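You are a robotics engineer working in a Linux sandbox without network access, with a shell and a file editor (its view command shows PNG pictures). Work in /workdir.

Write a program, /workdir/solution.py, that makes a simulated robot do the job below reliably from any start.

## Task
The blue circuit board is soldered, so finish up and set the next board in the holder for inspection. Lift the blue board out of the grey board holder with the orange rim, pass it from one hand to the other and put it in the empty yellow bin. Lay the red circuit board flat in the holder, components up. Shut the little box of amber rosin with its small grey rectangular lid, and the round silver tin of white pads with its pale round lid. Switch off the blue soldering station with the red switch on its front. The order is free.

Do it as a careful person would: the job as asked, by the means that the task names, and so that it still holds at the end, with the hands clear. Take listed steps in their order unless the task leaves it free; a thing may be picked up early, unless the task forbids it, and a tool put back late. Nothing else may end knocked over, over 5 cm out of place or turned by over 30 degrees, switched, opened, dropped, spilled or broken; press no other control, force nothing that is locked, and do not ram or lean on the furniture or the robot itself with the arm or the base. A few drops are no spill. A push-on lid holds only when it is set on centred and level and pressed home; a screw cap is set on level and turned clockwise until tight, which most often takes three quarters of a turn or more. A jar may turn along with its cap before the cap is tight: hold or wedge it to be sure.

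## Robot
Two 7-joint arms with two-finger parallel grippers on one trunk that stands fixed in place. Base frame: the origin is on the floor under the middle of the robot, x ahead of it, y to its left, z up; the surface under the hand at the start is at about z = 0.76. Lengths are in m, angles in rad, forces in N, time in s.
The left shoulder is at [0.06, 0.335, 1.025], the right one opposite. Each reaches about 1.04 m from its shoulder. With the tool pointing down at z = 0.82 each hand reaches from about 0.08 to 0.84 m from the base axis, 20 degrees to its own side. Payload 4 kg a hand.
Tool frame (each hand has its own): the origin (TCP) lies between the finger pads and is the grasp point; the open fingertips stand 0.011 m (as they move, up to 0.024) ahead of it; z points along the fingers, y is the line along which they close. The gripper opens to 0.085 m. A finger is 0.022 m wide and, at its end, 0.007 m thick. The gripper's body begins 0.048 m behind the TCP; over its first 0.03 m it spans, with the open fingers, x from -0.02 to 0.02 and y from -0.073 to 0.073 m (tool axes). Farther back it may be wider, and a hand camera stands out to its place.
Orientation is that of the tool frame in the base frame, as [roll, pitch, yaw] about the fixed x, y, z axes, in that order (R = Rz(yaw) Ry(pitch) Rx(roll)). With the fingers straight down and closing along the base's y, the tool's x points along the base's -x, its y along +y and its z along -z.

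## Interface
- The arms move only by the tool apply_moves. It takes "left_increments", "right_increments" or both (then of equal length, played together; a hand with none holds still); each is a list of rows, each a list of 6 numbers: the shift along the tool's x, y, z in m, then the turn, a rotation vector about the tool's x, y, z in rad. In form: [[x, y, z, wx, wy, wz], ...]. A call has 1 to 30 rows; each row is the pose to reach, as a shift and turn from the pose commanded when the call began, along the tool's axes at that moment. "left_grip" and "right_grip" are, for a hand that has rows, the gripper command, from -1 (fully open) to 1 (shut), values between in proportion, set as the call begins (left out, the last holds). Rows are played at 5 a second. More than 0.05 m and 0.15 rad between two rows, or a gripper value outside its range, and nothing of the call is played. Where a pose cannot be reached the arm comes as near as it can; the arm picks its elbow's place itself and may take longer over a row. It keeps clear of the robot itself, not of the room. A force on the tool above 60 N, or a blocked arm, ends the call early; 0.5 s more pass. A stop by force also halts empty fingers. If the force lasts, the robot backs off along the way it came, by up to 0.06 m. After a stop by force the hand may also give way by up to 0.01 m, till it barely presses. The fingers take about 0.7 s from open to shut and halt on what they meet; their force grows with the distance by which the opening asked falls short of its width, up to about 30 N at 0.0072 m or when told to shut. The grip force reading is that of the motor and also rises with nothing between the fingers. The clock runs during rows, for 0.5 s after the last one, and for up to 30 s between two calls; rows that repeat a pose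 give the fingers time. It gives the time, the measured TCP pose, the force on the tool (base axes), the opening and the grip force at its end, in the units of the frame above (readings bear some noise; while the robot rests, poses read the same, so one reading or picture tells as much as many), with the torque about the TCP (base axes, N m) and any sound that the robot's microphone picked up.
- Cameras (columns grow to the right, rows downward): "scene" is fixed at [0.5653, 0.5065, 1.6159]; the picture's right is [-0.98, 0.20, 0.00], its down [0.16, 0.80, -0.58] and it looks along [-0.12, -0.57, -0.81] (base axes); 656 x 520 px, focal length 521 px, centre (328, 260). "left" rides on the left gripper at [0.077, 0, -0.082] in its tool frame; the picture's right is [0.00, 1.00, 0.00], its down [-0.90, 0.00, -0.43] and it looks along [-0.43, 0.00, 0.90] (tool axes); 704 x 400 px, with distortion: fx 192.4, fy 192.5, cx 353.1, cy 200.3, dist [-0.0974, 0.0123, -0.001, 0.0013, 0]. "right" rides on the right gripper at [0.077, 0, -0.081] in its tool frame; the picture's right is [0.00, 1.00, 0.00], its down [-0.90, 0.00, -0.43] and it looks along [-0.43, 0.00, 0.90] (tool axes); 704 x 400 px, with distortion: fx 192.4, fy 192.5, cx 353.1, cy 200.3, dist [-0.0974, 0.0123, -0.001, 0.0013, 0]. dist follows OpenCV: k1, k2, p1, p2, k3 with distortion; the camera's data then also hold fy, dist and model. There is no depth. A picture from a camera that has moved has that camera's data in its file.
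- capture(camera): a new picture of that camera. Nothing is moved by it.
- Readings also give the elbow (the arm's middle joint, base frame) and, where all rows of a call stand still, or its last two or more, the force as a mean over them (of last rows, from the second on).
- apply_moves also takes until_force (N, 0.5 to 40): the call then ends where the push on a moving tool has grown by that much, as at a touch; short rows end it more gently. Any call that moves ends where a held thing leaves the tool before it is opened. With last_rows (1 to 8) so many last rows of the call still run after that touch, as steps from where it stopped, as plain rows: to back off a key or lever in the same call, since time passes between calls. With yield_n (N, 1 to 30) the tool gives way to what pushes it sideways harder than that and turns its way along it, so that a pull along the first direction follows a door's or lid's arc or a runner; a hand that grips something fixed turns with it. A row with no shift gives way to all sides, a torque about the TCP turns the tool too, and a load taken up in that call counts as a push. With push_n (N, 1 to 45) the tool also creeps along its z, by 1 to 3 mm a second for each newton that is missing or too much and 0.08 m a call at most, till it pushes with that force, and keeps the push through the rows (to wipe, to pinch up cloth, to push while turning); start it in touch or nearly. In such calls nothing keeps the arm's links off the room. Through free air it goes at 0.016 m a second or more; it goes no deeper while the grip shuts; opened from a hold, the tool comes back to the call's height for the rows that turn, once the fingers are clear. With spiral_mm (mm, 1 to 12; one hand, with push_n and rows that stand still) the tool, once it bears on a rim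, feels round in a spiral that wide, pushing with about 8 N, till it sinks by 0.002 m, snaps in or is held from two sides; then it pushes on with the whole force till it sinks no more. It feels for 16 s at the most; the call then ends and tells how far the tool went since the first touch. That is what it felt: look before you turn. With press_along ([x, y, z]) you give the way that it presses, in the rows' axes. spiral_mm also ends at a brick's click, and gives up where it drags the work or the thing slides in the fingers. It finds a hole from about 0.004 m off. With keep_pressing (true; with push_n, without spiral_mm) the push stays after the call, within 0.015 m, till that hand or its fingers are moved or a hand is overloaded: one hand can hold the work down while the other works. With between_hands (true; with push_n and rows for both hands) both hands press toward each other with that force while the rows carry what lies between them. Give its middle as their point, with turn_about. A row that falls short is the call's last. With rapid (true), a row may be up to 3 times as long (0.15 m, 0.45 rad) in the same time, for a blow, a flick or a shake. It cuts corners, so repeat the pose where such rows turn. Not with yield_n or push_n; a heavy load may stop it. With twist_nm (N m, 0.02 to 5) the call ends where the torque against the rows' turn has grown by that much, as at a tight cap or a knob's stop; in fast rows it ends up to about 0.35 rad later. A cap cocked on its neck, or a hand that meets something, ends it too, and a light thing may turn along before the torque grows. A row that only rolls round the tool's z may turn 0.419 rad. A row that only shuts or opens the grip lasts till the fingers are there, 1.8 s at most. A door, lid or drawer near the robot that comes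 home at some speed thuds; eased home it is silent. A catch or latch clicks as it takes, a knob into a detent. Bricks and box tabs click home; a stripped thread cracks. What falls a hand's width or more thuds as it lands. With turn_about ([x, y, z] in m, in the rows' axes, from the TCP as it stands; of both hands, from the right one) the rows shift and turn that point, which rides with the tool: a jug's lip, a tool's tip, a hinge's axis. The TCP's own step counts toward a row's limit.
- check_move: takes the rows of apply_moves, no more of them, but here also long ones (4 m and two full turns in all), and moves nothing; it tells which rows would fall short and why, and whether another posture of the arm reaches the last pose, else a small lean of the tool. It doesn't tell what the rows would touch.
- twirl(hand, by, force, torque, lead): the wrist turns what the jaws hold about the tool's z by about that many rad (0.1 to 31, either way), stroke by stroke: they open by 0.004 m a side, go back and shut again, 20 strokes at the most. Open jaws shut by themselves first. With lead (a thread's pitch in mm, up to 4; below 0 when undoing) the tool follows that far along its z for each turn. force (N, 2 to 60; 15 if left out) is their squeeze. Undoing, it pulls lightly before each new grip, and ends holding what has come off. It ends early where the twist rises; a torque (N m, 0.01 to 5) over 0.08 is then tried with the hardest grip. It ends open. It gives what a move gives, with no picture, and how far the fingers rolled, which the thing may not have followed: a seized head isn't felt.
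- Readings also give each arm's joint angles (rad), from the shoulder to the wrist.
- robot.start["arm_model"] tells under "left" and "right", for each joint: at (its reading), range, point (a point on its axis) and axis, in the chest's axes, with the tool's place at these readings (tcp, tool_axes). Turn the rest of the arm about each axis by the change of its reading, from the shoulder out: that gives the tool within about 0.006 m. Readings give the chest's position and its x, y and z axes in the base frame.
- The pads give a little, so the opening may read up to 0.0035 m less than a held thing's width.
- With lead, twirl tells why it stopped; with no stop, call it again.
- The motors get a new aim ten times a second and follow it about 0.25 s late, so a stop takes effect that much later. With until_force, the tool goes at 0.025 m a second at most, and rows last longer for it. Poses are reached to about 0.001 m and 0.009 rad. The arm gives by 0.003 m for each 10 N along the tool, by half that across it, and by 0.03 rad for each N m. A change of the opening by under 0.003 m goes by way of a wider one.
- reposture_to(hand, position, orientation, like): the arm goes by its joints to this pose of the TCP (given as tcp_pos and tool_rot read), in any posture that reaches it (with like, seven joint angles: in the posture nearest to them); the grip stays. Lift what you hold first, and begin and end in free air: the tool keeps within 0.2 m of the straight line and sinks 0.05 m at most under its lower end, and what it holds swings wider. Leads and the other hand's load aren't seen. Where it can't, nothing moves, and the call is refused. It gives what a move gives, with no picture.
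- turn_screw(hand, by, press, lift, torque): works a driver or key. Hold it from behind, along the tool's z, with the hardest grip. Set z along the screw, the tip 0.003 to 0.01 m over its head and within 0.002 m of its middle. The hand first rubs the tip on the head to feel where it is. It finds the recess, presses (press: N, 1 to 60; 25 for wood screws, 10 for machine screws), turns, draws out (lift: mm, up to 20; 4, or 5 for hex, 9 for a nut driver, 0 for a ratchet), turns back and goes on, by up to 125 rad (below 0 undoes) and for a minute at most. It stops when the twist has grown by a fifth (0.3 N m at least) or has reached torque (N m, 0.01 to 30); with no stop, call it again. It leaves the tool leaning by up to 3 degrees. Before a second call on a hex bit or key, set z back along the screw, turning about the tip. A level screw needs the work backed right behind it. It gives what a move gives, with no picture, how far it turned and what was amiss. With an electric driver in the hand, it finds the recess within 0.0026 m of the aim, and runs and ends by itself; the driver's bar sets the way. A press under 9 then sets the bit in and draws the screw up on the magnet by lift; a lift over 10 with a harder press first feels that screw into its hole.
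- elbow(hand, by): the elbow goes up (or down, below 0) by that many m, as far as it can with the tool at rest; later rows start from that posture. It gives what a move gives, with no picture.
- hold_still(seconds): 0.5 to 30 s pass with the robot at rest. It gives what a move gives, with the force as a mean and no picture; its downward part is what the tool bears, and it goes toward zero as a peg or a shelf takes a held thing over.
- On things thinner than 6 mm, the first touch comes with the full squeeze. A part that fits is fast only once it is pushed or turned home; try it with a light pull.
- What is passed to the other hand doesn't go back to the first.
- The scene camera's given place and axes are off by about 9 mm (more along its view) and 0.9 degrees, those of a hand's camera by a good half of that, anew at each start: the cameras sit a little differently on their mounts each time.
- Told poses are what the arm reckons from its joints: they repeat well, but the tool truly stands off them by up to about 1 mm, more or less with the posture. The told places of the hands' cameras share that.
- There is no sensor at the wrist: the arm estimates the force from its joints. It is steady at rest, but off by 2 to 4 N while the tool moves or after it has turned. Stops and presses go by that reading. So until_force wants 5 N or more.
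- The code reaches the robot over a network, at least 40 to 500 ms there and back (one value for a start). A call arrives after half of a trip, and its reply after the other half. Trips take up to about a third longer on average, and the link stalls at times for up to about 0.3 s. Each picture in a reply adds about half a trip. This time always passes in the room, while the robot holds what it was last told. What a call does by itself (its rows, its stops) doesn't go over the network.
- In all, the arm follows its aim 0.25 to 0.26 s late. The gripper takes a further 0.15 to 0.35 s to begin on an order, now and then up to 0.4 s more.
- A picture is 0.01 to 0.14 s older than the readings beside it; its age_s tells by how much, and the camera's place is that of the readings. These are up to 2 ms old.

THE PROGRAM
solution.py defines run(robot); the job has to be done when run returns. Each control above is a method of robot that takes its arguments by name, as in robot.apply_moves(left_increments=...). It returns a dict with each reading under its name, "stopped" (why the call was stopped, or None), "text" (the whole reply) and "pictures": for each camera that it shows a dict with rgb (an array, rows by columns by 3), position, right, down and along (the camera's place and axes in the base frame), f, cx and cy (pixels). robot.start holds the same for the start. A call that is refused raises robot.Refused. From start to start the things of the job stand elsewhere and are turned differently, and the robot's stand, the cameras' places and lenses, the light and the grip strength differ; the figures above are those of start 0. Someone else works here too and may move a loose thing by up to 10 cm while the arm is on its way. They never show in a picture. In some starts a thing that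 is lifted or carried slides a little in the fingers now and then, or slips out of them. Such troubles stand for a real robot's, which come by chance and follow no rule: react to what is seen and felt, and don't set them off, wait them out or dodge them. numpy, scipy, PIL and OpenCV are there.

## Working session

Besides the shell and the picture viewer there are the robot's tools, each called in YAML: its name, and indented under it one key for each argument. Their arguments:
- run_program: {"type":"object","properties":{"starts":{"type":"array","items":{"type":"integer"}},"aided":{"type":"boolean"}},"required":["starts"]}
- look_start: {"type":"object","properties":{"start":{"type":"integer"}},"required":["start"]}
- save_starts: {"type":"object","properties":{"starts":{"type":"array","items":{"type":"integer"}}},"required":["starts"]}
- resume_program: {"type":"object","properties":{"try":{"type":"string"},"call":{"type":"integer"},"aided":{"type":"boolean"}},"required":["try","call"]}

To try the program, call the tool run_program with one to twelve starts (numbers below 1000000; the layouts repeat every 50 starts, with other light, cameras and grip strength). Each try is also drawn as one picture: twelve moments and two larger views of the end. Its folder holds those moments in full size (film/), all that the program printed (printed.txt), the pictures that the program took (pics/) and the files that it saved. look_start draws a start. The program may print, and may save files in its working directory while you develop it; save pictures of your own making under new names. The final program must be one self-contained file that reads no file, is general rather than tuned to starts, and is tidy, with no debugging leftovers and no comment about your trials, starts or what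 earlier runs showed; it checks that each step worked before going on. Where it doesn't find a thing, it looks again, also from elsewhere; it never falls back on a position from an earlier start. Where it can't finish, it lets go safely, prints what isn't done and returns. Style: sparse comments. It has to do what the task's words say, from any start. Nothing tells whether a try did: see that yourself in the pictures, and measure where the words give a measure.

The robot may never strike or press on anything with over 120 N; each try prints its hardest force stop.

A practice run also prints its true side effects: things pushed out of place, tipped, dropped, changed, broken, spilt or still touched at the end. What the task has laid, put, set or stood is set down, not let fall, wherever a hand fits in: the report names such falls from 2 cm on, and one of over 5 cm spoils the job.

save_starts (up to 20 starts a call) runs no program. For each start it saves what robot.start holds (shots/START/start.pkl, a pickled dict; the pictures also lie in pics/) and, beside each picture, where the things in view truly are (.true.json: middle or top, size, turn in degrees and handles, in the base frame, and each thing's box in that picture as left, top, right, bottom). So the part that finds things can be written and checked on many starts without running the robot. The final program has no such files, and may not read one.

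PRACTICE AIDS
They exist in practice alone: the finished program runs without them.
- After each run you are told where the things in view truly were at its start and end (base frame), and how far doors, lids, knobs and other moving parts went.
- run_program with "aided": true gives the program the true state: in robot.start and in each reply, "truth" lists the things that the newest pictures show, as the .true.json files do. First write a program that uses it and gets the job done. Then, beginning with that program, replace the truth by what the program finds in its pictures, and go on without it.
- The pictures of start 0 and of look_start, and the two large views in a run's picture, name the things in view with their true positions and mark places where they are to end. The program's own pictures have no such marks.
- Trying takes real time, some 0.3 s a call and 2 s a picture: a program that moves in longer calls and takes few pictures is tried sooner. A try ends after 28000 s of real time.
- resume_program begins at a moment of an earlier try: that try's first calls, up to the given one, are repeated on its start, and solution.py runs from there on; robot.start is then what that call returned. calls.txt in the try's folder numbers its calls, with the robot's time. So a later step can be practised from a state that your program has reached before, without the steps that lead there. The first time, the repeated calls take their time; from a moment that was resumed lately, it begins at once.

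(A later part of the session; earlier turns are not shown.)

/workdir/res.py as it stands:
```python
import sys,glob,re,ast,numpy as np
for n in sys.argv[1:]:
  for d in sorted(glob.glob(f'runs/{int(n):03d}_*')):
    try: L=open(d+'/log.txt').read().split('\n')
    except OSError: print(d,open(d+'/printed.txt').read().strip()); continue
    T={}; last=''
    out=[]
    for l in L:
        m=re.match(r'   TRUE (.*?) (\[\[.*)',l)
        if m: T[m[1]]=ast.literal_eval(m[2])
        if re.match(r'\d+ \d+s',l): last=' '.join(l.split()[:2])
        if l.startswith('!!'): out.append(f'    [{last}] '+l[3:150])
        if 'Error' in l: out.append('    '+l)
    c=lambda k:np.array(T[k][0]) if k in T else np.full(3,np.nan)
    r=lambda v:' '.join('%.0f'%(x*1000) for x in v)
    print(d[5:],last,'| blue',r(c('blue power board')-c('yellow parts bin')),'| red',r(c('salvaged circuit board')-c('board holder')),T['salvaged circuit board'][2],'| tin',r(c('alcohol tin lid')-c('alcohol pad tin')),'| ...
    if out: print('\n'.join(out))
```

run_program:
  starts: [18,22,23,24,25,27,28,29,31,32,36]
  aided: true

```text
start 18: the program ran to its end; ended at 476 s after 310 calls; force stops 0; side effects: none; picture: runs/028_start18/film.png
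truly, at the start (base frame, m): blue power board middle [0.58, 0.12, 0.779], turned -90.0 degrees; yellow parts bin middle [0.318, 0.438, 0.79], turned -167.0 degrees; salvaged circuit board middle [0.313, 0.041, 0.765], turned -31.0 degrees; board holder bed top [0.58, 0.12, 0.774], turned -90.0 degrees; rosin box middle [0.602, -0.107, 0.766], turned -60.0 degrees; alcohol pad tin middle [0.349, 0.274, 0.771], turned 102.0 degrees; soldering station switch middle [0.743, 0.134, 0.803], turned to 12.0 degrees (shut -12.0, open 12.0); rechargeable cell middle [0.578, 0.331, 0.767], turned -113.0 degrees; rechargeable cell middle [0.566, 0.364, 0.767], turned -82.0 degrees; iron cord middle [0.62, 0.245, 0.771]; soldering iron middle [0.706, 0.29, 0.803], turned -90.0 degrees; solder reel middle [0.45, 0.513, 0.793], turned -90.0 degrees; board holder middle [0.58, 0.12, 0.77], turned -90.0 degrees; hard drive middle [0.568, 0.446, 0.764], turned -11.0 degrees; paste spreader middle [0.66, 0.18, 0.764], turned -82.0 degrees; dust brush middle [0.524, 0.058, 0.765], turned 90.0 degrees
truly, at the end (base frame, m): blue power board middle [0.317, 0.441, 0.769], turned 103.0 degrees; yellow parts bin middle [0.318, 0.438, 0.79], turned -167.0 degrees; salvaged circuit board middle [0.58, 0.119, 0.779], turned 90.0 degrees; board holder bed top [0.58, 0.12, 0.774], turned -90.0 degrees; rosin box middle [0.603, -0.106, 0.766], turned -60.0 degrees; alcohol pad tin middle [0.35, 0.274, 0.771], turned 102.0 degrees; soldering station switch middle [0.743, 0.134, 0.801], turned to -12.0 degrees (shut -12.0, open 12.0); solder reel middle [0.45, 0.513, 0.793], turned -90.0 degrees; memory module middle [0.354, -0.341, 0.786], turned -96.0 degrees; laptop middle [0.383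, -0.334, 0.78], turned -96.0 degrees; memory module middle [0.344, -0.34, 0.782], turned -96.0 degrees; pad plus key middle [0.37, 0.6, 0.778], slid to -0.0 (shut 0.0, open 0.003); pad minus key middle [0.399, 0.6, 0.778], slid to -0.0 (shut 0.0, open 0.003); pad enter key middle [0.332, 0.6, 0.777], slid to -0.0 (shut 0.0, open 0.003); laptop lid middle [0.384, -0.334, 0.764], turned to -0.0 degrees (shut 0.0, open 130.0); pad six key middle [0.361, 0.619, 0.777], slid to -0.0 (shut 0.0, open 0.003)
truly, parts that move: soldering station switch turns from -12 (shut) to 12 (open) degrees: 12 at the start, -12 to 12 on the way, -12 at the end; battery lock slider slides from 0 (shut) to 3 (open) mm: 0 at the start, 0 to 0 on the way, 0 at the end; laptop fan wheel turns from 0 (shut) to 360 (open) degrees: 0 at the start, 0 to 0 on the way, 0 at the end; laptop lid turns from 0 (shut) to 130 (open) degrees: -0 at the start, -0 to -0 on the way, -0 at the end; mouse main button slides from 0 (shut) to 1 (open) mm: -0 at the start, -0 to -0 on the way, -0 at the end; mouse menu button slides from 0 (shut) to 1 (open) mm: -0 at the start, -0 to -0 on the way, -0 at the end; pad plus key slides from 0 (shut) to 3 (open) mm: -0 at the start, -0 to -0 on the way, -0 at the end; pad minus key slides from 0 (shut) to 3 (open) mm: -0 at the start, -0 to -0 on the way, -0 at the end

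start 22: the program ran to its end; ended at 481 s after 312 calls; force stops 0; side effects: none; picture: runs/028_start22/film.png
truly, at the start (base frame, m): blue power board middle [0.58, 0.12, 0.779], turned -90.0 degrees; yellow parts bin middle [0.348, 0.294, 0.79], turned -112.0 degrees; salvaged circuit board middle [0.439, 0.069, 0.765], turned 96.0 degrees; board holder bed top [0.58, 0.12, 0.774], turned -90.0 degrees; rosin box middle [0.612, -0.375, 0.766], turned -148.0 degrees; alcohol pad tin middle [0.289, -0.015, 0.771], turned -106.0 degrees; soldering station switch middle [0.743, 0.134, 0.803], turned to 12.0 degrees (shut -12.0, open 12.0); battery lock slider middle [0.309, -0.181, 0.791], slid to 0.0 (shut 0.0, open 0.003); alcohol tin lid middle [0.32, 0.12, 0.761], turned -90.0 degrees; laptop fan wheel middle [0.349, -0.204, 0.785], turned to 0.0 degrees (shut 0.0, open 360.0); dust brush middle [0.524, 0.058, 0.765], turned 90.0 degrees; board holder middle [0.58, 0.12, 0.77], turned -90.0 degrees; iron cord middle [0.62, 0.245, 0.771]; drive caddy middle [0.466, -0.244, 0.785], turned -96.0 degrees; rechargeable cell middle [0.578, 0.331, 0.767], turned -113.0 degrees; rechargeable cell middle [0.566, 0.364, 0.767], turned -82.0 degrees
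truly, at the end (base frame, m): blue power board middle [0.346, 0.29, 0.769], turned -111.0 degrees; yellow parts bin middle [0.348, 0.294, 0.79], turned -112.0 degrees; salvaged circuit board middle [0.58, 0.119, 0.779], turned 90.0 degrees; board holder bed top [0.58, 0.12, 0.774], turned -90.0 degrees; rosin box middle [0.613, -0.375, 0.766], turned -148.0 degrees; alcohol pad tin middle [0.289, -0.015, 0.771], turned -106.0 degrees; soldering station switch middle [0.743, 0.134, 0.801], turned to -12.0 degrees (shut -12.0, open 12.0); solder reel middle [0.45, 0.513, 0.793], turned -90.0 degrees; memory module middle [0.354, -0.341, 0.786], turned -96.0 degrees; laptop middle [0.383, -0.334, 0.78], turned -96.0 degrees; memory module middle [0.344, -0.34, 0.782], turned -96.0 degrees; pad plus key middle [0.37, 0.6, 0.778], slid to -0.0 (shut 0.0, open 0.003); pad minus key middle [0.399, 0.6, 0.778], slid to -0.0 (shut 0.0, open 0.003); pad enter key middle [0.332, 0.6, 0.777], slid to -0.0 (shut 0.0, open 0.003); laptop lid middle [0.384, -0.334, 0.764], turned to -0.0 degrees (shut 0.0, open 130.0); pad six key middle [0.361, 0.619, 0.777], slid to -0.0 (shut 0.0, open 0.003)
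truly, parts that move: soldering station switch turns from -12 (shut) to 12 (open) degrees: 12 at the start, -12 to 12 on the way, -12 at the end; battery lock slider slides from 0 (shut) to 3 (open) mm: 0 at the start, 0 to 0 on the way, 0 at the end; laptop fan wheel turns from 0 (shut) to 360 (open) degrees: 0 at the start, 0 to 0 on the way, 0 at the end; laptop lid turns from 0 (shut) to 130 (open) degrees: -0 at the start, -0 to -0 on the way, -0 at the end; mouse main button slides from 0 (shut) to 1 (open) mm: -0 at the start, -0 to -0 on the way, -0 at the end; mouse menu button slides from 0 (shut) to 1 (open) mm: -0 at the start, -0 to -0 on the way, -0 at the end; pad plus key slides from 0 (shut) to 3 (open) mm: -0 at the start, -0 to -0 on the way, -0 at the end; pad minus key slides from 0 (shut) to 3 (open) mm: -0 at the start, -0 to -0 on the way, -0 at the end

start 23: the program ran to its end; ended at 513 s after 334 calls; force stops 0; side effects: none; picture: runs/028_start23/film.png
truly, at the start (base frame, m): blue power board middle [0.58, 0.12, 0.779], turned -90.0 degrees; yellow parts bin middle [0.334, 0.331, 0.79], turned -42.0 degrees; salvaged circuit board middle [0.46, -0.003, 0.765], turned 113.0 degrees; board holder bed top [0.58, 0.12, 0.774], turned -90.0 degrees; rosin box middle [0.566, -0.142, 0.766], turned 168.0 degrees; alcohol pad tin middle [0.353, 0.017, 0.771], turned 157.0 degrees; soldering station switch middle [0.743, 0.134, 0.803], turned to 12.0 degrees (shut -12.0, open 12.0); drive caddy middle [0.466, -0.244, 0.785], turned -96.0 degrees; laptop fan wheel middle [0.349, -0.204, 0.785], turned to 0.0 degrees (shut 0.0, open 360.0); battery lock slider middle [0.309, -0.181, 0.791], slid to 0.0 (shut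 0.0, open 0.003); iron cord middle [0.62, 0.245, 0.771]; rechargeable cell middle [0.578, 0.331, 0.767], turned -113.0 degrees; soldering iron middle [0.706, 0.29, 0.803], turned -90.0 degrees; card reader middle [0.526, -0.14, 0.764], turned 77.0 degrees; board holder middle [0.58, 0.12, 0.77], turned -90.0 degrees; rechargeable cell middle [0.566, 0.364, 0.767], turned -82.0 degrees
truly, at the end (base frame, m): blue power board middle [0.335, 0.33, 0.769], turned -41.0 degrees; yellow parts bin middle [0.334, 0.331, 0.79], turned -42.0 degrees; salvaged circuit board middle [0.58, 0.122, 0.779], turned -90.0 degrees; board holder bed top [0.58, 0.12, 0.774], turned -90.0 degrees; rosin box middle [0.567, -0.142, 0.766], turned 168.0 degrees; alcohol pad tin middle [0.353, 0.017, 0.771], turned 157.0 degrees; soldering station switch middle [0.743, 0.134, 0.801], turned to -12.0 degrees (shut -12.0, open 12.0); solder reel middle [0.45, 0.513, 0.793], turned -90.0 degrees; memory module middle [0.354, -0.341, 0.786], turned -96.0 degrees; laptop middle [0.383, -0.334, 0.78], turned -96.0 degrees; memory module middle [0.344, -0.34, 0.782], turned -96.0 degrees; pad plus key middle [0.37, 0.6, 0.778], slid to -0.0 (shut 0.0, open 0.003); pad minus key middle [0.399, 0.6, 0.778], slid to -0.0 (shut 0.0, open 0.003); pad enter key middle [0.332, 0.6, 0.777], slid to -0.0 (shut 0.0, open 0.003); laptop lid middle [0.384, -0.334, 0.764], turned to -0.0 degrees (shut 0.0, open 130.0); pad six key middle [0.361, 0.619, 0.777], slid to -0.0 (shut 0.0, open 0.003)
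truly, parts that move: soldering station switch turns from -12 (shut) to 12 (open) degrees: 12 at the start, -12 to 12 on the way, -12 at the end; laptop fan wheel turns from 0 (shut) to 360 (open) degrees: 0 at the start, 0 to 0 on the way, 0 at the end; battery lock slider slides from 0 (shut) to 3 (open) mm: 0 at the start, 0 to 0 on the way, 0 at the end; laptop lid turns from 0 (shut) to 130 (open) degrees: -0 at the start, -0 to -0 on the way, -0 at the end; mouse main button slides from 0 (shut) to 1 (open) mm: -0 at the start, -0 to -0 on the way, -0 at the end; mouse menu button slides from 0 (shut) to 1 (open) mm: -0 at the start, -0 to -0 on the way, -0 at the end; pad minus key slides from 0 (shut) to 3 (open) mm: -0 at the start, -0 to -0 on the way, -0 at the end; pad plus key slides from 0 (shut) to 3 (open) mm: -0 at the start, -0 to -0 on the way, -0 at the end

start 24: the program ran to its end; ended at 620 s after 366 calls; force stops 0; side effects: none; picture: runs/028_start24/film.png
truly, at the start (base frame, m): blue power board middle [0.53, 0.12, 0.779], turned -90.0 degrees; yellow parts bin middle [0.327, 0.328, 0.79], turned -57.0 degrees; salvaged circuit board middle [0.412, 0.011, 0.765], turned 175.0 degrees; board holder bed top [0.53, 0.12, 0.774], turned -90.0 degrees; rosin box middle [0.767, -0.121, 0.766], turned -165.0 degrees; alcohol pad tin middle [0.401, 0.14, 0.771], turned 57.0 degrees; soldering station switch middle [0.693, 0.134, 0.803], turned to 12.0 degrees (shut -12.0, open 12.0); card reader middle [0.476, -0.14, 0.764], turned 77.0 degrees; drive caddy middle [0.416, -0.244, 0.785], turned -96.0 degrees; laptop fan wheel middle [0.299, -0.204, 0.785], turned to 0.0 degrees (shut 0.0, open 360.0); dust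 brush middle [0.474, 0.058, 0.765], turned 90.0 degrees; rosin box lid middle [0.54, -0.23, 0.762], turned -90.0 degrees; battery lock slider middle [0.259, -0.181, 0.791], slid to 0.0 (shut 0.0, open 0.003); screw carton lid middle [0.649, -0.12, 0.777], turned -98.0 degrees; small screw carton middle [0.649, -0.12, 0.768], turned -98.0 degrees; board holder middle [0.53, 0.12, 0.77], turned -90.0 degrees
truly, at the end (base frame, m): blue power board middle [0.329, 0.326, 0.769], turned -56.0 degrees; yellow parts bin middle [0.327, 0.328, 0.79], turned -57.0 degrees; salvaged circuit board middle [0.53, 0.12, 0.779], turned -90.0 degrees; board holder bed top [0.53, 0.12, 0.774], turned -90.0 degrees; rosin box middle [0.661, -0.209, 0.766], turned -179.0 degrees; alcohol pad tin middle [0.402, 0.141, 0.771], turned 57.0 degrees; soldering station switch middle [0.693, 0.134, 0.801], turned to -12.0 degrees (shut -12.0, open 12.0); laptop middle [0.333, -0.334, 0.78], turned -96.0 degrees; mouse main button middle [0.492, -0.449, 0.779], slid to -0.0 (shut 0.0, open 0.001); memory module middle [0.304, -0.341, 0.786], turned -96.0 degrees; memory module middle [0.294, -0.34, 0.782], turned -96.0 degrees; computer mouse middle [0.499, -0.478, 0.774], turned -102.0 degrees; mouse menu button middle [0.517, -0.454, 0.779], slid to -0.0 (shut 0.0, open 0.001); laptop lid middle [0.334, -0.334, 0.764], turned to -0.0 degrees (shut 0.0, open 130.0); blue memory bundle middle [0.506, -0.589, 0.785], turned -114.0 degrees; hard drive middle [0.518, 0.446, 0.764], turned -11.0 degrees
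truly, parts that move: soldering station switch turns from -12 (shut) to 12 (open) degrees: 12 at the start, -12 to 12 on the way, -12 at the end; laptop fan wheel turns from 0 (shut) to 360 (open) degrees: 0 at the start, 0 to 0 on the way, 0 at the end; battery lock slider slides from 0 (shut) to 3 (open) mm: 0 at the start, 0 to 0 on the way, 0 at the end; laptop lid turns from 0 (shut) to 130 (open) degrees: -0 at the start, -0 to -0 on the way, -0 at the end; mouse main button slides from 0 (shut) to 1 (open) mm: -0 at the start, -0 to -0 on the way, -0 at the end; mouse menu button slides from 0 (shut) to 1 (open) mm: -0 at the start, -0 to -0 on the way, -0 at the end; pad minus key slides from 0 (shut) to 3 (open) mm: -0 at the start, -0 to -0 on the way, -0 at the end; pad plus key slides from 0 (shut) to 3 (open) mm: -0 at the start, -0 to -0 on the way, -0 at the end

start 25: the program ran to its end; ended at 517 s after 300 calls; force stops 0; side effects: none; picture: runs/028_start25/film.png
truly, at the start (base frame, m): blue power board middle [0.53, 0.07, 0.779], turned -90.0 degrees; yellow parts bin middle [0.261, 0.277, 0.79], turned 169.0 degrees; salvaged circuit board middle [0.245, -0.052, 0.765], turned 161.0 degrees; board holder bed top [0.53, 0.07, 0.774], turned -90.0 degrees; rosin box middle [0.646, -0.11, 0.766], turned 179.0 degrees; alcohol pad tin middle [0.35, -0.023, 0.771], turned -128.0 degrees; soldering station switch middle [0.693, 0.084, 0.803], turned to 12.0 degrees (shut -12.0, open 12.0); card reader middle [0.476, -0.19, 0.764], turned 77.0 degrees; drive caddy middle [0.416, -0.294, 0.785], turned -96.0 degrees; rosin box lid middle [0.54, -0.28, 0.762], turned -90.0 degrees; ashtray collar middle [0.67,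 -0.361, 0.847], turned -102.0 degrees; screw carton lid middle [0.649, -0.17, 0.777], turned -98.0 degrees; soldering iron middle [0.656, 0.24, 0.803], turned -90.0 degrees; small screw carton middle [0.649, -0.17, 0.768], turned -98.0 degrees; rechargeable cell middle [0.528, 0.281, 0.767], turned -113.0 degrees; rechargeable cell middle [0.516, 0.314, 0.767], turned -82.0 degrees
truly, at the end (base frame, m): blue power board middle [0.42, -0.09, 0.765], turned 92.0 degrees; yellow parts bin middle [0.261, 0.277, 0.79], turned 169.0 degrees; salvaged circuit board middle [0.53, 0.066, 0.779], turned -90.0 degrees; board holder bed top [0.53, 0.07, 0.774], turned -90.0 degrees; rosin box middle [0.648, -0.109, 0.766], turned 179.0 degrees; alcohol pad tin middle [0.349, -0.021, 0.771], turned -128.0 degrees; soldering station switch middle [0.693, 0.084, 0.801], turned to -12.0 degrees (shut -12.0, open 12.0); solder reel middle [0.4, 0.463, 0.793], turned -90.0 degrees; laptop middle [0.333, -0.384, 0.78], turned -96.0 degrees; memory module middle [0.304, -0.391, 0.786], turned -96.0 degrees; pad minus key middle [0.349, 0.55, 0.778], slid to -0.0 (shut 0.0, open 0.003); pad plus key middle [0.32, 0.55, 0.778], slid to -0.0 (shut 0.0, open 0.003); memory module middle [0.294, -0.39, 0.782], turned -96.0 degrees; pad star key middle [0.349, 0.569, 0.778], slid to -0.0 (shut 0.0, open 0.003); pad nine key middle [0.33, 0.569, 0.778], slid to -0.0 (shut 0.0, open 0.003); pad six key middle [0.311, 0.569, 0.777], slid to -0.0 (shut 0.0, open 0.003)
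truly, parts that move: soldering station switch turns from -12 (shut) to 12 (open) degrees: 12 at the start, -12 to 12 on the way, -12 at the end; laptop fan wheel turns from 0 (shut) to 360 (open) degrees: 0 at the start, 0 to 0 on the way, 0 at the end; monitor panel turns from 0 (shut) to 15 (open) degrees: -0 at the start, -0 to -0 on the way, -0 at the end; laptop lid turns from 0 (shut) to 130 (open) degrees: -0 at the start, -0 to -0 on the way, -0 at the end; mouse main button slides from 0 (shut) to 1 (open) mm: -0 at the start, -0 to -0 on the way, -0 at the end; mouse wheel turns from 0 (shut) to 360 (open) degrees: 0 at the start, 0 to 0 on the way, 0 at the end; mouse menu button slides from 0 (shut) to 1 (open) mm: -0 at the start, -0 to -0 on the way, -0 at the end; pad minus key slides from 0 (shut) to 3 (open) mm: -0 at the start, -0 to -0 on the way, -0 at the end

start 27: the program ran to its end; ended at 594 s after 343 calls; force stops 0; side effects: none; picture: runs/028_start27/film.png
truly, at the start (base frame, m): blue power board middle [0.58, 0.17, 0.779], turned -90.0 degrees; yellow parts bin middle [0.391, 0.381, 0.79], turned 116.0 degrees; salvaged circuit board middle [0.414, 0.077, 0.765], turned 83.0 degrees; board holder bed top [0.58, 0.17, 0.774], turned -90.0 degrees; rosin box middle [0.795, -0.069, 0.766], turned -177.0 degrees; alcohol pad tin middle [0.414, 0.197, 0.771], turned 148.0 degrees; soldering station switch middle [0.743, 0.184, 0.803], turned to 12.0 degrees (shut -12.0, open 12.0); drive caddy middle [0.466, -0.194, 0.785], turned -96.0 degrees; laptop fan wheel middle [0.349, -0.154, 0.785], turned to 0.0 degrees (shut 0.0, open 360.0); battery lock slider middle [0.309, -0.131, 0.791], slid to 0.0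 (shut 0.0, open 0.003); card reader middle [0.526, -0.09, 0.764], turned 77.0 degrees; rosin box lid middle [0.59, -0.18, 0.762], turned -90.0 degrees; memory module middle [0.354, -0.291, 0.786], turned -96.0 degrees; rechargeable cell middle [0.578, 0.381, 0.767], turned -113.0 degrees; iron cord middle [0.62, 0.295, 0.771]; memory module middle [0.344, -0.29, 0.782], turned -96.0 degrees
truly, at the end (base frame, m): yellow parts bin middle [0.391, 0.381, 0.79], turned 116.0 degrees; salvaged circuit board middle [0.58, 0.176, 0.779], turned 90.0 degrees; board holder bed top [0.58, 0.17, 0.774], turned -90.0 degrees; rosin box middle [0.705, -0.158, 0.766], turned -180.0 degrees; alcohol pad tin middle [0.414, 0.197, 0.771], turned 148.0 degrees; soldering station switch middle [0.743, 0.184, 0.801], turned to -12.0 degrees (shut -12.0, open 12.0); solder reel middle [0.45, 0.563, 0.793], turned -90.0 degrees; laptop middle [0.383, -0.284, 0.78], turned -96.0 degrees; memory module middle [0.354, -0.291, 0.786], turned -96.0 degrees; memory module middle [0.344, -0.29, 0.782], turned -96.0 degrees; mouse main button middle [0.542, -0.399, 0.779], slid to -0.0 (shut 0.0, open 0.001); computer mouse middle [0.549, -0.428, 0.774], turned -102.0 degrees; mouse wheel middle [0.554, -0.403, 0.776], turned to 0.0 degrees (shut 0.0, open 360.0); laptop lid middle [0.384, -0.284, 0.764], turned to -0.0 degrees (shut 0.0, open 130.0); blue memory bundle middle [0.556, -0.539, 0.785], turned -114.0 degrees; mouse menu button middle [0.567, -0.404, 0.779], slid to -0.0 (shut 0.0, open 0.001)
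truly, parts that move: soldering station switch turns from -12 (shut) to 12 (open) degrees: 12 at the start, -12 to 12 on the way, -12 at the end; laptop fan wheel turns from 0 (shut) to 360 (open) degrees: 0 at the start, 0 to 0 on the way, 0 at the end; battery lock slider slides from 0 (shut) to 3 (open) mm: 0 at the start, 0 to 0 on the way, 0 at the end; laptop lid turns from 0 (shut) to 130 (open) degrees: -0 at the start, -0 to -0 on the way, -0 at the end; mouse main button slides from 0 (shut) to 1 (open) mm: -0 at the start, -0 to -0 on the way, -0 at the end; mouse menu button slides from 0 (shut) to 1 (open) mm: -0 at the start, -0 to -0 on the way, -0 at the end; pad plus key slides from 0 (shut) to 3 (open) mm: -0 at the start, -0 to -0 on the way, -0 at the end; pad minus key slides from 0 (shut) to 3 (open) mm: -0 at the start, -0 to -0 on the way, -0 at the end

start 28: the program ran to its end; ended at 530 s after 358 calls; force stops 0; side effects: none; picture: runs/028_start28/film.png
truly, at the start (base frame, m): blue power board middle [0.63, 0.07, 0.779], turned -90.0 degrees; yellow parts bin middle [0.469, 0.233, 0.79], turned 9.0 degrees; salvaged circuit board middle [0.368, -0.041, 0.765], turned -94.0 degrees; board holder bed top [0.63, 0.07, 0.774], turned -90.0 degrees; rosin box middle [0.629, -0.17, 0.766], turned 102.0 degrees; alcohol pad tin middle [0.485, 0.032, 0.771], turned 53.0 degrees; soldering station switch middle [0.793, 0.084, 0.803], turned to 12.0 degrees (shut -12.0, open 12.0); battery lock slider middle [0.359, -0.231, 0.791], slid to 0.0 (shut 0.0, open 0.003); laptop fan wheel middle [0.399, -0.254, 0.785], turned to 0.0 degrees (shut 0.0, open 360.0); drive caddy middle [0.516, -0.294, 0.785], turned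 -96.0 degrees; rechargeable cell middle [0.616, 0.314, 0.767], turned -82.0 degrees; rechargeable cell middle [0.628, 0.281, 0.767], turned -113.0 degrees; solder reel middle [0.5, 0.463, 0.793], turned -90.0 degrees; memory module middle [0.404, -0.391, 0.786], turned -96.0 degrees; memory module middle [0.394, -0.39, 0.782], turned -96.0 degrees; card reader middle [0.576, -0.19, 0.764], turned 77.0 degrees
truly, at the end (base frame, m): blue power board middle [0.467, 0.234, 0.769], turned -172.0 degrees; yellow parts bin middle [0.469, 0.233, 0.79], turned 9.0 degrees; salvaged circuit board middle [0.63, 0.071, 0.779], turned -90.0 degrees; board holder bed top [0.63, 0.07, 0.774], turned -90.0 degrees; rosin box middle [0.63, -0.17, 0.766], turned 102.0 degrees; alcohol pad tin middle [0.485, 0.031, 0.771], turned 53.0 degrees; soldering station switch middle [0.793, 0.084, 0.801], turned to -12.0 degrees (shut -12.0, open 12.0); memory module middle [0.404, -0.391, 0.786], turned -96.0 degrees; memory module middle [0.394, -0.39, 0.782], turned -96.0 degrees; laptop middle [0.433, -0.384, 0.78], turned -96.0 degrees; pad plus key middle [0.42, 0.55, 0.778], slid to -0.0 (shut 0.0, open 0.003); laptop lid middle [0.434, -0.384, 0.764], turned to -0.0 degrees (shut 0.0, open 130.0); solder reel middle [0.5, 0.463, 0.793], turned -90.0 degrees; laptop fan wheel middle [0.399, -0.254, 0.785], turned to 0.0 degrees (shut 0.0, open 360.0); drive caddy middle [0.516, -0.294, 0.785], turned -96.0 degrees; battery lock slider middle [0.359, -0.231, 0.791], slid to 0.0 (shut 0.0, open 0.003)
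truly, parts that move: soldering station switch turns from -12 (shut) to 12 (open) degrees: 12 at the start, -12 to 12 on the way, -12 at the end; battery lock slider slides from 0 (shut) to 3 (open) mm: 0 at the start, 0 to 0 on the way, 0 at the end; laptop fan wheel turns from 0 (shut) to 360 (open) degrees: 0 at the start, 0 to 0 on the way, 0 at the end; laptop lid turns from 0 (shut) to 130 (open) degrees: -0 at the start, -0 to -0 on the way, -0 at the end; mouse main button slides from 0 (shut) to 1 (open) mm: -0 at the start, -0 to -0 on the way, -0 at the end; pad enter key slides from 0 (shut) to 3 (open) mm: -0 at the start, -0 to -0 on the way, -0 at the end; pad plus key slides from 0 (shut) to 3 (open) mm: -0 at the start, -0 to -0 on the way, -0 at the end; pad minus key slides from 0 (shut) to 3 (open) mm: -0 at the start, -0 to -0 on the way, -0 at the end

start 29: the program ran to its end; ended at 484 s after 310 calls; force stops 0; side effects: none; picture: runs/028_start29/film.png
truly, at the start (base frame, m): blue power board middle [0.53, 0.07, 0.779], turned -90.0 degrees; yellow parts bin middle [0.303, 0.272, 0.79], turned -165.0 degrees; salvaged circuit board middle [0.406, -0.083, 0.765], turned -121.0 degrees; board holder bed top [0.53, 0.07, 0.774], turned -90.0 degrees; rosin box middle [0.611, -0.092, 0.766], turned 1.0 degrees; alcohol pad tin middle [0.393, 0.104, 0.771], turned 100.0 degrees; soldering station switch middle [0.693, 0.084, 0.803], turned to 12.0 degrees (shut -12.0, open 12.0); rechargeable cell middle [0.528, 0.281, 0.767], turned -113.0 degrees; rechargeable cell middle [0.516, 0.314, 0.767], turned -82.0 degrees; soldering iron middle [0.656, 0.24, 0.803], turned -90.0 degrees; iron cord middle [0.57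, 0.195, 0.771]; card reader middle [0.476, -0.19, 0.764], turned 77.0 degrees; hard drive middle [0.518, 0.396, 0.764], turned -11.0 degrees; drive caddy middle [0.417, -0.294, 0.785], turned -96.0 degrees; brass wool middle [0.64, 0.313, 0.779], slid to -0.0 (shut 0.0, open 0.011); solder reel middle [0.4, 0.464, 0.793], turned -90.0 degrees
truly, at the end (base frame, m): blue power board middle [0.305, 0.272, 0.769], turned 15.0 degrees; yellow parts bin middle [0.303, 0.272, 0.79], turned -165.0 degrees; salvaged circuit board middle [0.53, 0.07, 0.779], turned -90.0 degrees; board holder bed top [0.53, 0.07, 0.774], turned -90.0 degrees; rosin box middle [0.614, -0.091, 0.766], turned 0.0 degrees; alcohol pad tin middle [0.393, 0.104, 0.771], turned 100.0 degrees; soldering station switch middle [0.693, 0.084, 0.801], turned to -12.0 degrees (shut -12.0, open 12.0); solder reel middle [0.4, 0.464, 0.793], turned -90.0 degrees; laptop middle [0.333, -0.384, 0.78], turned -96.0 degrees; memory module middle [0.304, -0.391, 0.786], turned -96.0 degrees; pad minus key middle [0.349, 0.55, 0.778], slid to -0.0 (shut 0.0, open 0.003); pad plus key middle [0.32, 0.55, 0.778], slid to -0.0 (shut 0.0, open 0.003); memory module middle [0.294, -0.39, 0.782], turned -96.0 degrees; pad star key middle [0.349, 0.569, 0.778], slid to -0.0 (shut 0.0, open 0.003); pad nine key middle [0.33, 0.569, 0.778], slid to -0.0 (shut 0.0, open 0.003); pad six key middle [0.31, 0.569, 0.777], slid to -0.0 (shut 0.0, open 0.003)
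truly, parts that move: soldering station switch turns from -12 (shut) to 12 (open) degrees: 12 at the start, -12 to 12 on the way, -12 at the end; brass wool slides from 0 (shut) to 11 (open) mm: -0 at the start, -0 to -0 on the way, -0 at the end; laptop fan wheel turns from 0 (shut) to 360 (open) degrees: 0 at the start, 0 to 0 on the way, 0 at the end; battery lock slider slides from 0 (shut) to 3 (open) mm: 0 at the start, 0 to 0 on the way, 0 at the end; laptop lid turns from 0 (shut) to 130 (open) degrees: -0 at the start, -0 to -0 on the way, -0 at the end; mouse main button slides from 0 (shut) to 1 (open) mm: -0 at the start, -0 to -0 on the way, -0 at the end; mouse menu button slides from 0 (shut) to 1 (open) mm: -0 at the start, -0 to -0 on the way, -0 at the end; pad minus key slides from 0 (shut) to 3 (open) mm: -0 at the start, -0 to -0 on the way, -0 at the end

start 31: the program ran to its end; ended at 636 s after 361 calls; force stops 0; side effects: none; picture: runs/028_start31/film.png
truly, at the start (base frame, m): blue power board middle [0.58, 0.07, 0.779], turned -90.0 degrees; yellow parts bin middle [0.347, 0.196, 0.79], turned 90.0 degrees; salvaged circuit board middle [0.324, -0.042, 0.765], turned 176.0 degrees; board holder bed top [0.58, 0.07, 0.774], turned -90.0 degrees; rosin box middle [0.777, -0.205, 0.766], turned 55.0 degrees; alcohol pad tin middle [0.454, 0.064, 0.771], turned 114.0 degrees; soldering station switch middle [0.743, 0.084, 0.803], turned to 12.0 degrees (shut -12.0, open 12.0); laptop fan wheel middle [0.349, -0.254, 0.785], turned to 0.0 degrees (shut 0.0, open 360.0); battery lock slider middle [0.309, -0.231, 0.791], slid to 0.0 (shut 0.0, open 0.003); drive caddy middle [0.466, -0.294, 0.785], turned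 -96.0 degrees; card reader middle [0.526, -0.19, 0.764], turned 77.0 degrees; dust brush middle [0.524, 0.008, 0.765], turned 90.0 degrees; alcohol tin lid middle [0.32, 0.07, 0.761], turned -90.0 degrees; rosin box lid middle [0.59, -0.28, 0.762], turned -90.0 degrees; memory module middle [0.354, -0.391, 0.786], turned -96.0 degrees; board holder middle [0.58, 0.07, 0.77], turned -90.0 degrees
truly, at the end (base frame, m): blue power board middle [0.348, 0.197, 0.769], turned 91.0 degrees; yellow parts bin middle [0.347, 0.196, 0.79], turned 90.0 degrees; salvaged circuit board middle [0.58, 0.069, 0.779], turned -90.0 degrees; board holder bed top [0.58, 0.07, 0.774], turned -90.0 degrees; rosin box middle [0.696, -0.258, 0.766], turned 90.0 degrees; alcohol pad tin middle [0.454, 0.064, 0.771], turned 114.0 degrees; soldering station switch middle [0.743, 0.084, 0.801], turned to -12.0 degrees (shut -12.0, open 12.0); memory module middle [0.354, -0.391, 0.786], turned -96.0 degrees; laptop middle [0.383, -0.384, 0.78], turned -96.0 degrees; memory module middle [0.344, -0.39, 0.782], turned -96.0 degrees; solder reel middle [0.45, 0.463, 0.793], turned -90.0 degrees; laptop lid middle [0.384, -0.384, 0.764], turned to -0.0 degrees (shut 0.0, open 130.0); drive caddy middle [0.466, -0.294, 0.785], turned -96.0 degrees; mouse main button middle [0.542, -0.499, 0.779], slid to -0.0 (shut 0.0, open 0.001); laptop fan wheel middle [0.349, -0.254, 0.785], turned to 0.0 degrees (shut 0.0, open 360.0); mouse menu button middle [0.567, -0.504, 0.779], slid to -0.0 (shut 0.0, open 0.001)
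truly, parts that move: soldering station switch turns from -12 (shut) to 12 (open) degrees: 12 at the start, -12 to 12 on the way, -12 at the end; laptop fan wheel turns from 0 (shut) to 360 (open) degrees: 0 at the start, 0 to 0 on the way, 0 at the end; battery lock slider slides from 0 (shut) to 3 (open) mm: 0 at the start, 0 to 0 on the way, 0 at the end; laptop lid turns from 0 (shut) to 130 (open) degrees: -0 at the start, -0 to -0 on the way, -0 at the end; mouse main button slides from 0 (shut) to 1 (open) mm: -0 at the start, -0 to -0 on the way, -0 at the end; mouse menu button slides from 0 (shut) to 1 (open) mm: -0 at the start, -0 to -0 on the way, -0 at the end; pad plus key slides from 0 (shut) to 3 (open) mm: -0 at the start, -0 to -0 on the way, -0 at the end; pad minus key slides from 0 (shut) to 3 (open) mm: -0 at the start, -0 to -0 on the way, -0 at the end

start 32: the program ran to its end; ended at 488 s after 308 calls; force stops 0; side effects: none; picture: runs/028_start32/film.png
truly, at the start (base frame, m): blue power board middle [0.63, 0.17, 0.779], turned -90.0 degrees; yellow parts bin middle [0.424, 0.387, 0.79], turned -79.0 degrees; salvaged circuit board middle [0.431, 0.099, 0.765], turned -18.0 degrees; board holder bed top [0.63, 0.17, 0.774], turned -90.0 degrees; rosin box middle [0.662, -0.241, 0.766], turned -12.0 degrees; alcohol pad tin middle [0.481, 0.216, 0.771], turned -46.0 degrees; soldering station switch middle [0.793, 0.184, 0.803], turned to 12.0 degrees (shut -12.0, open 12.0); battery lock slider middle [0.359, -0.131, 0.791], slid to 0.0 (shut 0.0, open 0.003); laptop fan wheel middle [0.399, -0.154, 0.785], turned to 0.0 degrees (shut 0.0, open 360.0); alcohol tin lid middle [0.37, 0.17, 0.761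], turned -90.0 degrees; drive caddy middle [0.516, -0.194, 0.785], turned -96.0 degrees; card reader middle [0.576, -0.09, 0.764], turned 77.0 degrees; dust brush middle [0.574, 0.108, 0.765], turned 90.0 degrees; rechargeable cell middle [0.628, 0.381, 0.767], turned -113.0 degrees; rechargeable cell middle [0.616, 0.414, 0.767], turned -82.0 degrees; memory module middle [0.404, -0.291, 0.786], turned -96.0 degrees
truly, at the end (base frame, m): blue power board middle [0.424, 0.389, 0.769], turned 101.0 degrees; yellow parts bin middle [0.424, 0.387, 0.79], turned -79.0 degrees; salvaged circuit board middle [0.63, 0.167, 0.779], turned 90.0 degrees; board holder bed top [0.63, 0.17, 0.774], turned -90.0 degrees; rosin box middle [0.664, -0.241, 0.766], turned -12.0 degrees; alcohol pad tin middle [0.481, 0.215, 0.771], turned -46.0 degrees; soldering station switch middle [0.793, 0.184, 0.801], turned to -12.0 degrees (shut -12.0, open 12.0); solder reel middle [0.5, 0.563, 0.793], turned -90.0 degrees; memory module middle [0.404, -0.291, 0.786], turned -96.0 degrees; memory module middle [0.394, -0.29, 0.782], turned -96.0 degrees; laptop middle [0.433, -0.284, 0.78], turned -96.0 degrees; laptop lid middle [0.434, -0.284, 0.764], turned to -0.0 degrees (shut 0.0, open 130.0); mouse main button middle [0.592, -0.399, 0.779], slid to -0.0 (shut 0.0, open 0.001); computer mouse middle [0.599, -0.428, 0.774], turned -102.0 degrees; mouse wheel middle [0.604, -0.403, 0.776], turned to 0.0 degrees (shut 0.0, open 360.0); first network plug middle [0.517, -0.62, 0.765], turned -90.0 degrees
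truly, parts that move: soldering station switch turns from -12 (shut) to 12 (open) degrees: 12 at the start, -12 to 12 on the way, -12 at the end; battery lock slider slides from 0 (shut) to 3 (open) mm: 0 at the start, 0 to 0 on the way, 0 at the end; laptop fan wheel turns from 0 (shut) to 360 (open) degrees: 0 at the start, 0 to 0 on the way, 0 at the end; laptop lid turns from 0 (shut) to 130 (open) degrees: -0 at the start, -0 to -0 on the way, -0 at the end; mouse main button slides from 0 (shut) to 1 (open) mm: -0 at the start, -0 to -0 on the way, -0 at the end; mouse menu button slides from 0 (shut) to 1 (open) mm: -0 at the start, -0 to -0 on the way, -0 at the end; pad enter key slides from 0 (shut) to 3 (open) mm: -0 at the start, -0 to -0 on the way, -0 at the end; pad plus key slides from 0 (shut) to 3 (open) mm: -0 at the start, -0 to -0 on the way, -0 at the end

start 36: the program ran to its end; ended at 649 s after 381 calls; force stops 0; side effects: none; picture: runs/028_start36/film.png
truly, at the start (base frame, m): blue power board middle [0.58, 0.12, 0.779], turned -90.0 degrees; yellow parts bin middle [0.417, 0.302, 0.79], turned -85.0 degrees; salvaged circuit board middle [0.394, 0.159, 0.765], turned -164.0 degrees; board holder bed top [0.58, 0.12, 0.774], turned -90.0 degrees; rosin box middle [0.781, -0.121, 0.766], turned -2.0 degrees; alcohol pad tin middle [0.339, 0.03, 0.771], turned -94.0 degrees; soldering station switch middle [0.743, 0.134, 0.803], turned to 12.0 degrees (shut -12.0, open 12.0); rechargeable cell middle [0.578, 0.331, 0.767], turned -113.0 degrees; iron cord middle [0.62, 0.245, 0.771]; soldering iron middle [0.706, 0.29, 0.803], turned -90.0 degrees; rechargeable cell middle [0.566, 0.364, 0.767],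 turned -82.0 degrees; board holder middle [0.58, 0.12, 0.77], turned -90.0 degrees; dust brush middle [0.524, 0.058, 0.765], turned 90.0 degrees; paste spreader middle [0.66, 0.18, 0.764], turned -82.0 degrees; alcohol tin lid middle [0.32, 0.12, 0.761], turned -90.0 degrees; iron stand middle [0.7, 0.29, 0.786], turned -90.0 degrees
truly, at the end (base frame, m): blue power board middle [0.417, 0.304, 0.769], turned 95.0 degrees; yellow parts bin middle [0.417, 0.302, 0.79], turned -85.0 degrees; salvaged circuit board middle [0.58, 0.121, 0.779], turned -90.0 degrees; board holder bed top [0.58, 0.12, 0.774], turned -90.0 degrees; rosin box middle [0.69, -0.207, 0.766], turned 0.0 degrees; alcohol pad tin middle [0.34, 0.031, 0.771], turned -94.0 degrees; soldering station switch middle [0.743, 0.134, 0.801], turned to -12.0 degrees (shut -12.0, open 12.0); solder reel middle [0.45, 0.513, 0.793], turned -90.0 degrees; memory module middle [0.354, -0.341, 0.786], turned -96.0 degrees; laptop middle [0.383, -0.334, 0.78], turned -96.0 degrees; memory module middle [0.344, -0.34, 0.782], turned -96.0 degrees; pad plus key middle [0.37, 0.6, 0.778], slid to -0.0 (shut 0.0, open 0.003); pad enter key middle [0.332, 0.6, 0.777], slid to -0.0 (shut 0.0, open 0.003); laptop lid middle [0.384, -0.334, 0.764], turned to -0.0 degrees (shut 0.0, open 130.0); pad three key middle [0.342, 0.619, 0.777], slid to -0.0 (shut 0.0, open 0.003); mouse main button middle [0.542, -0.449, 0.779], slid to -0.0 (shut 0.0, open 0.001)
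truly, parts that move: soldering station switch turns from -12 (shut) to 12 (open) degrees: 12 at the start, -12 to 12 on the way, -12 at the end; laptop fan wheel turns from 0 (shut) to 360 (open) degrees: 0 at the start, 0 to 0 on the way, 0 at the end; battery lock slider slides from 0 (shut) to 3 (open) mm: 0 at the start, 0 to 0 on the way, 0 at the end; laptop lid turns from 0 (shut) to 130 (open) degrees: -0 at the start, -0 to -0 on the way, -0 at the end; mouse main button slides from 0 (shut) to 1 (open) mm: -0 at the start, -0 to -0 on the way, -0 at the end; mouse menu button slides from 0 (shut) to 1 (open) mm: -0 at the start, -0 to -0 on the way, -0 at the end; pad minus key slides from 0 (shut) to 3 (open) mm: -0 at the start, -0 to -0 on the way, -0 at the end; pad plus key slides from 0 (shut) to 3 (open) mm: -0 at the start, -0 to -0 on the way, -0 at the end
```

```bash
cd /workdir; python3 res.py 28 | uniq -f2 | cut -c1-140
```

```text
028_start18 310 476s | blue -1 3 -21 | red 0 -1 9 0 | tin 0 0 14 | rosin 0 0 9 | sw -12.0
028_start22 312 481s | blue -2 -4 -21 | red 0 -1 9 0 | tin 0 0 14 | rosin 0 0 9 | sw -12.0
028_start23 334 513s | blue 1 -1 -21 | red 0 2 9 0 | tin 0 0 14 | rosin 0 0 9 | sw -12.0
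028_start24 366 620s | blue 2 -2 -21 | red 0 0 9 0 | tin 0 0 14 | rosin 0 0 9 | sw -12.0
028_start25 300 517s | blue 159 -367 -25 | red 0 -4 9 0 | tin 0 0 14 | rosin 0 0 9 | sw -12.0
    [185 317s] put the blue board in the bin: the hand does not fit into the bin
    [185 317s] NOT DONE: put the blue board in the bin
028_start27 343 594s | blue -1 2 -21 | red 0 6 9 0 | tin 0 0 14 | rosin 0 0 9 | sw -12.0
028_start28 358 530s | blue -2 1 -21 | red 0 1 9 0 | tin 0 0 14 | rosin 0 0 9 | sw -12.0
    [227 359s] lay the red board in the holder: the left hand did not arrive (stopped in row 2 (left hand): the held thing left the tool; th
    [244 378s] lay the red board in the holder: the left hand was stopped: stopped (left hand): the held thing left the tool; the commanded 
    [292 441s] lay the red board in the holder: the red board still rests on the rim
028_start29 310 484s | blue 2 0 -21 | red 0 0 9 0 | tin 0 0 14 | rosin 0 0 9 | sw -12.0
028_start31 361 636s | blue 1 1 -21 | red 0 -1 9 0 | tin 0 0 14 | rosin 0 0 9 | sw -12.0
    [213 381s] lay the red board in the holder: the red board is no longer where it was
028_start32 308 488s | blue 0 2 -21 | red 0 -3 9 0 | tin 0 0 14 | rosin 0 0 9 | sw -12.0
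028_start36 381 649s | blue 0 2 -21 | red 0 1 9 0 | tin 0 0 14 | rosin 0 0 9 | sw -12.0
    [119 222s] shut the tin: the right hand was stopped: stopped (right hand): the held thing left the tool; the commanded pose is now the m
```

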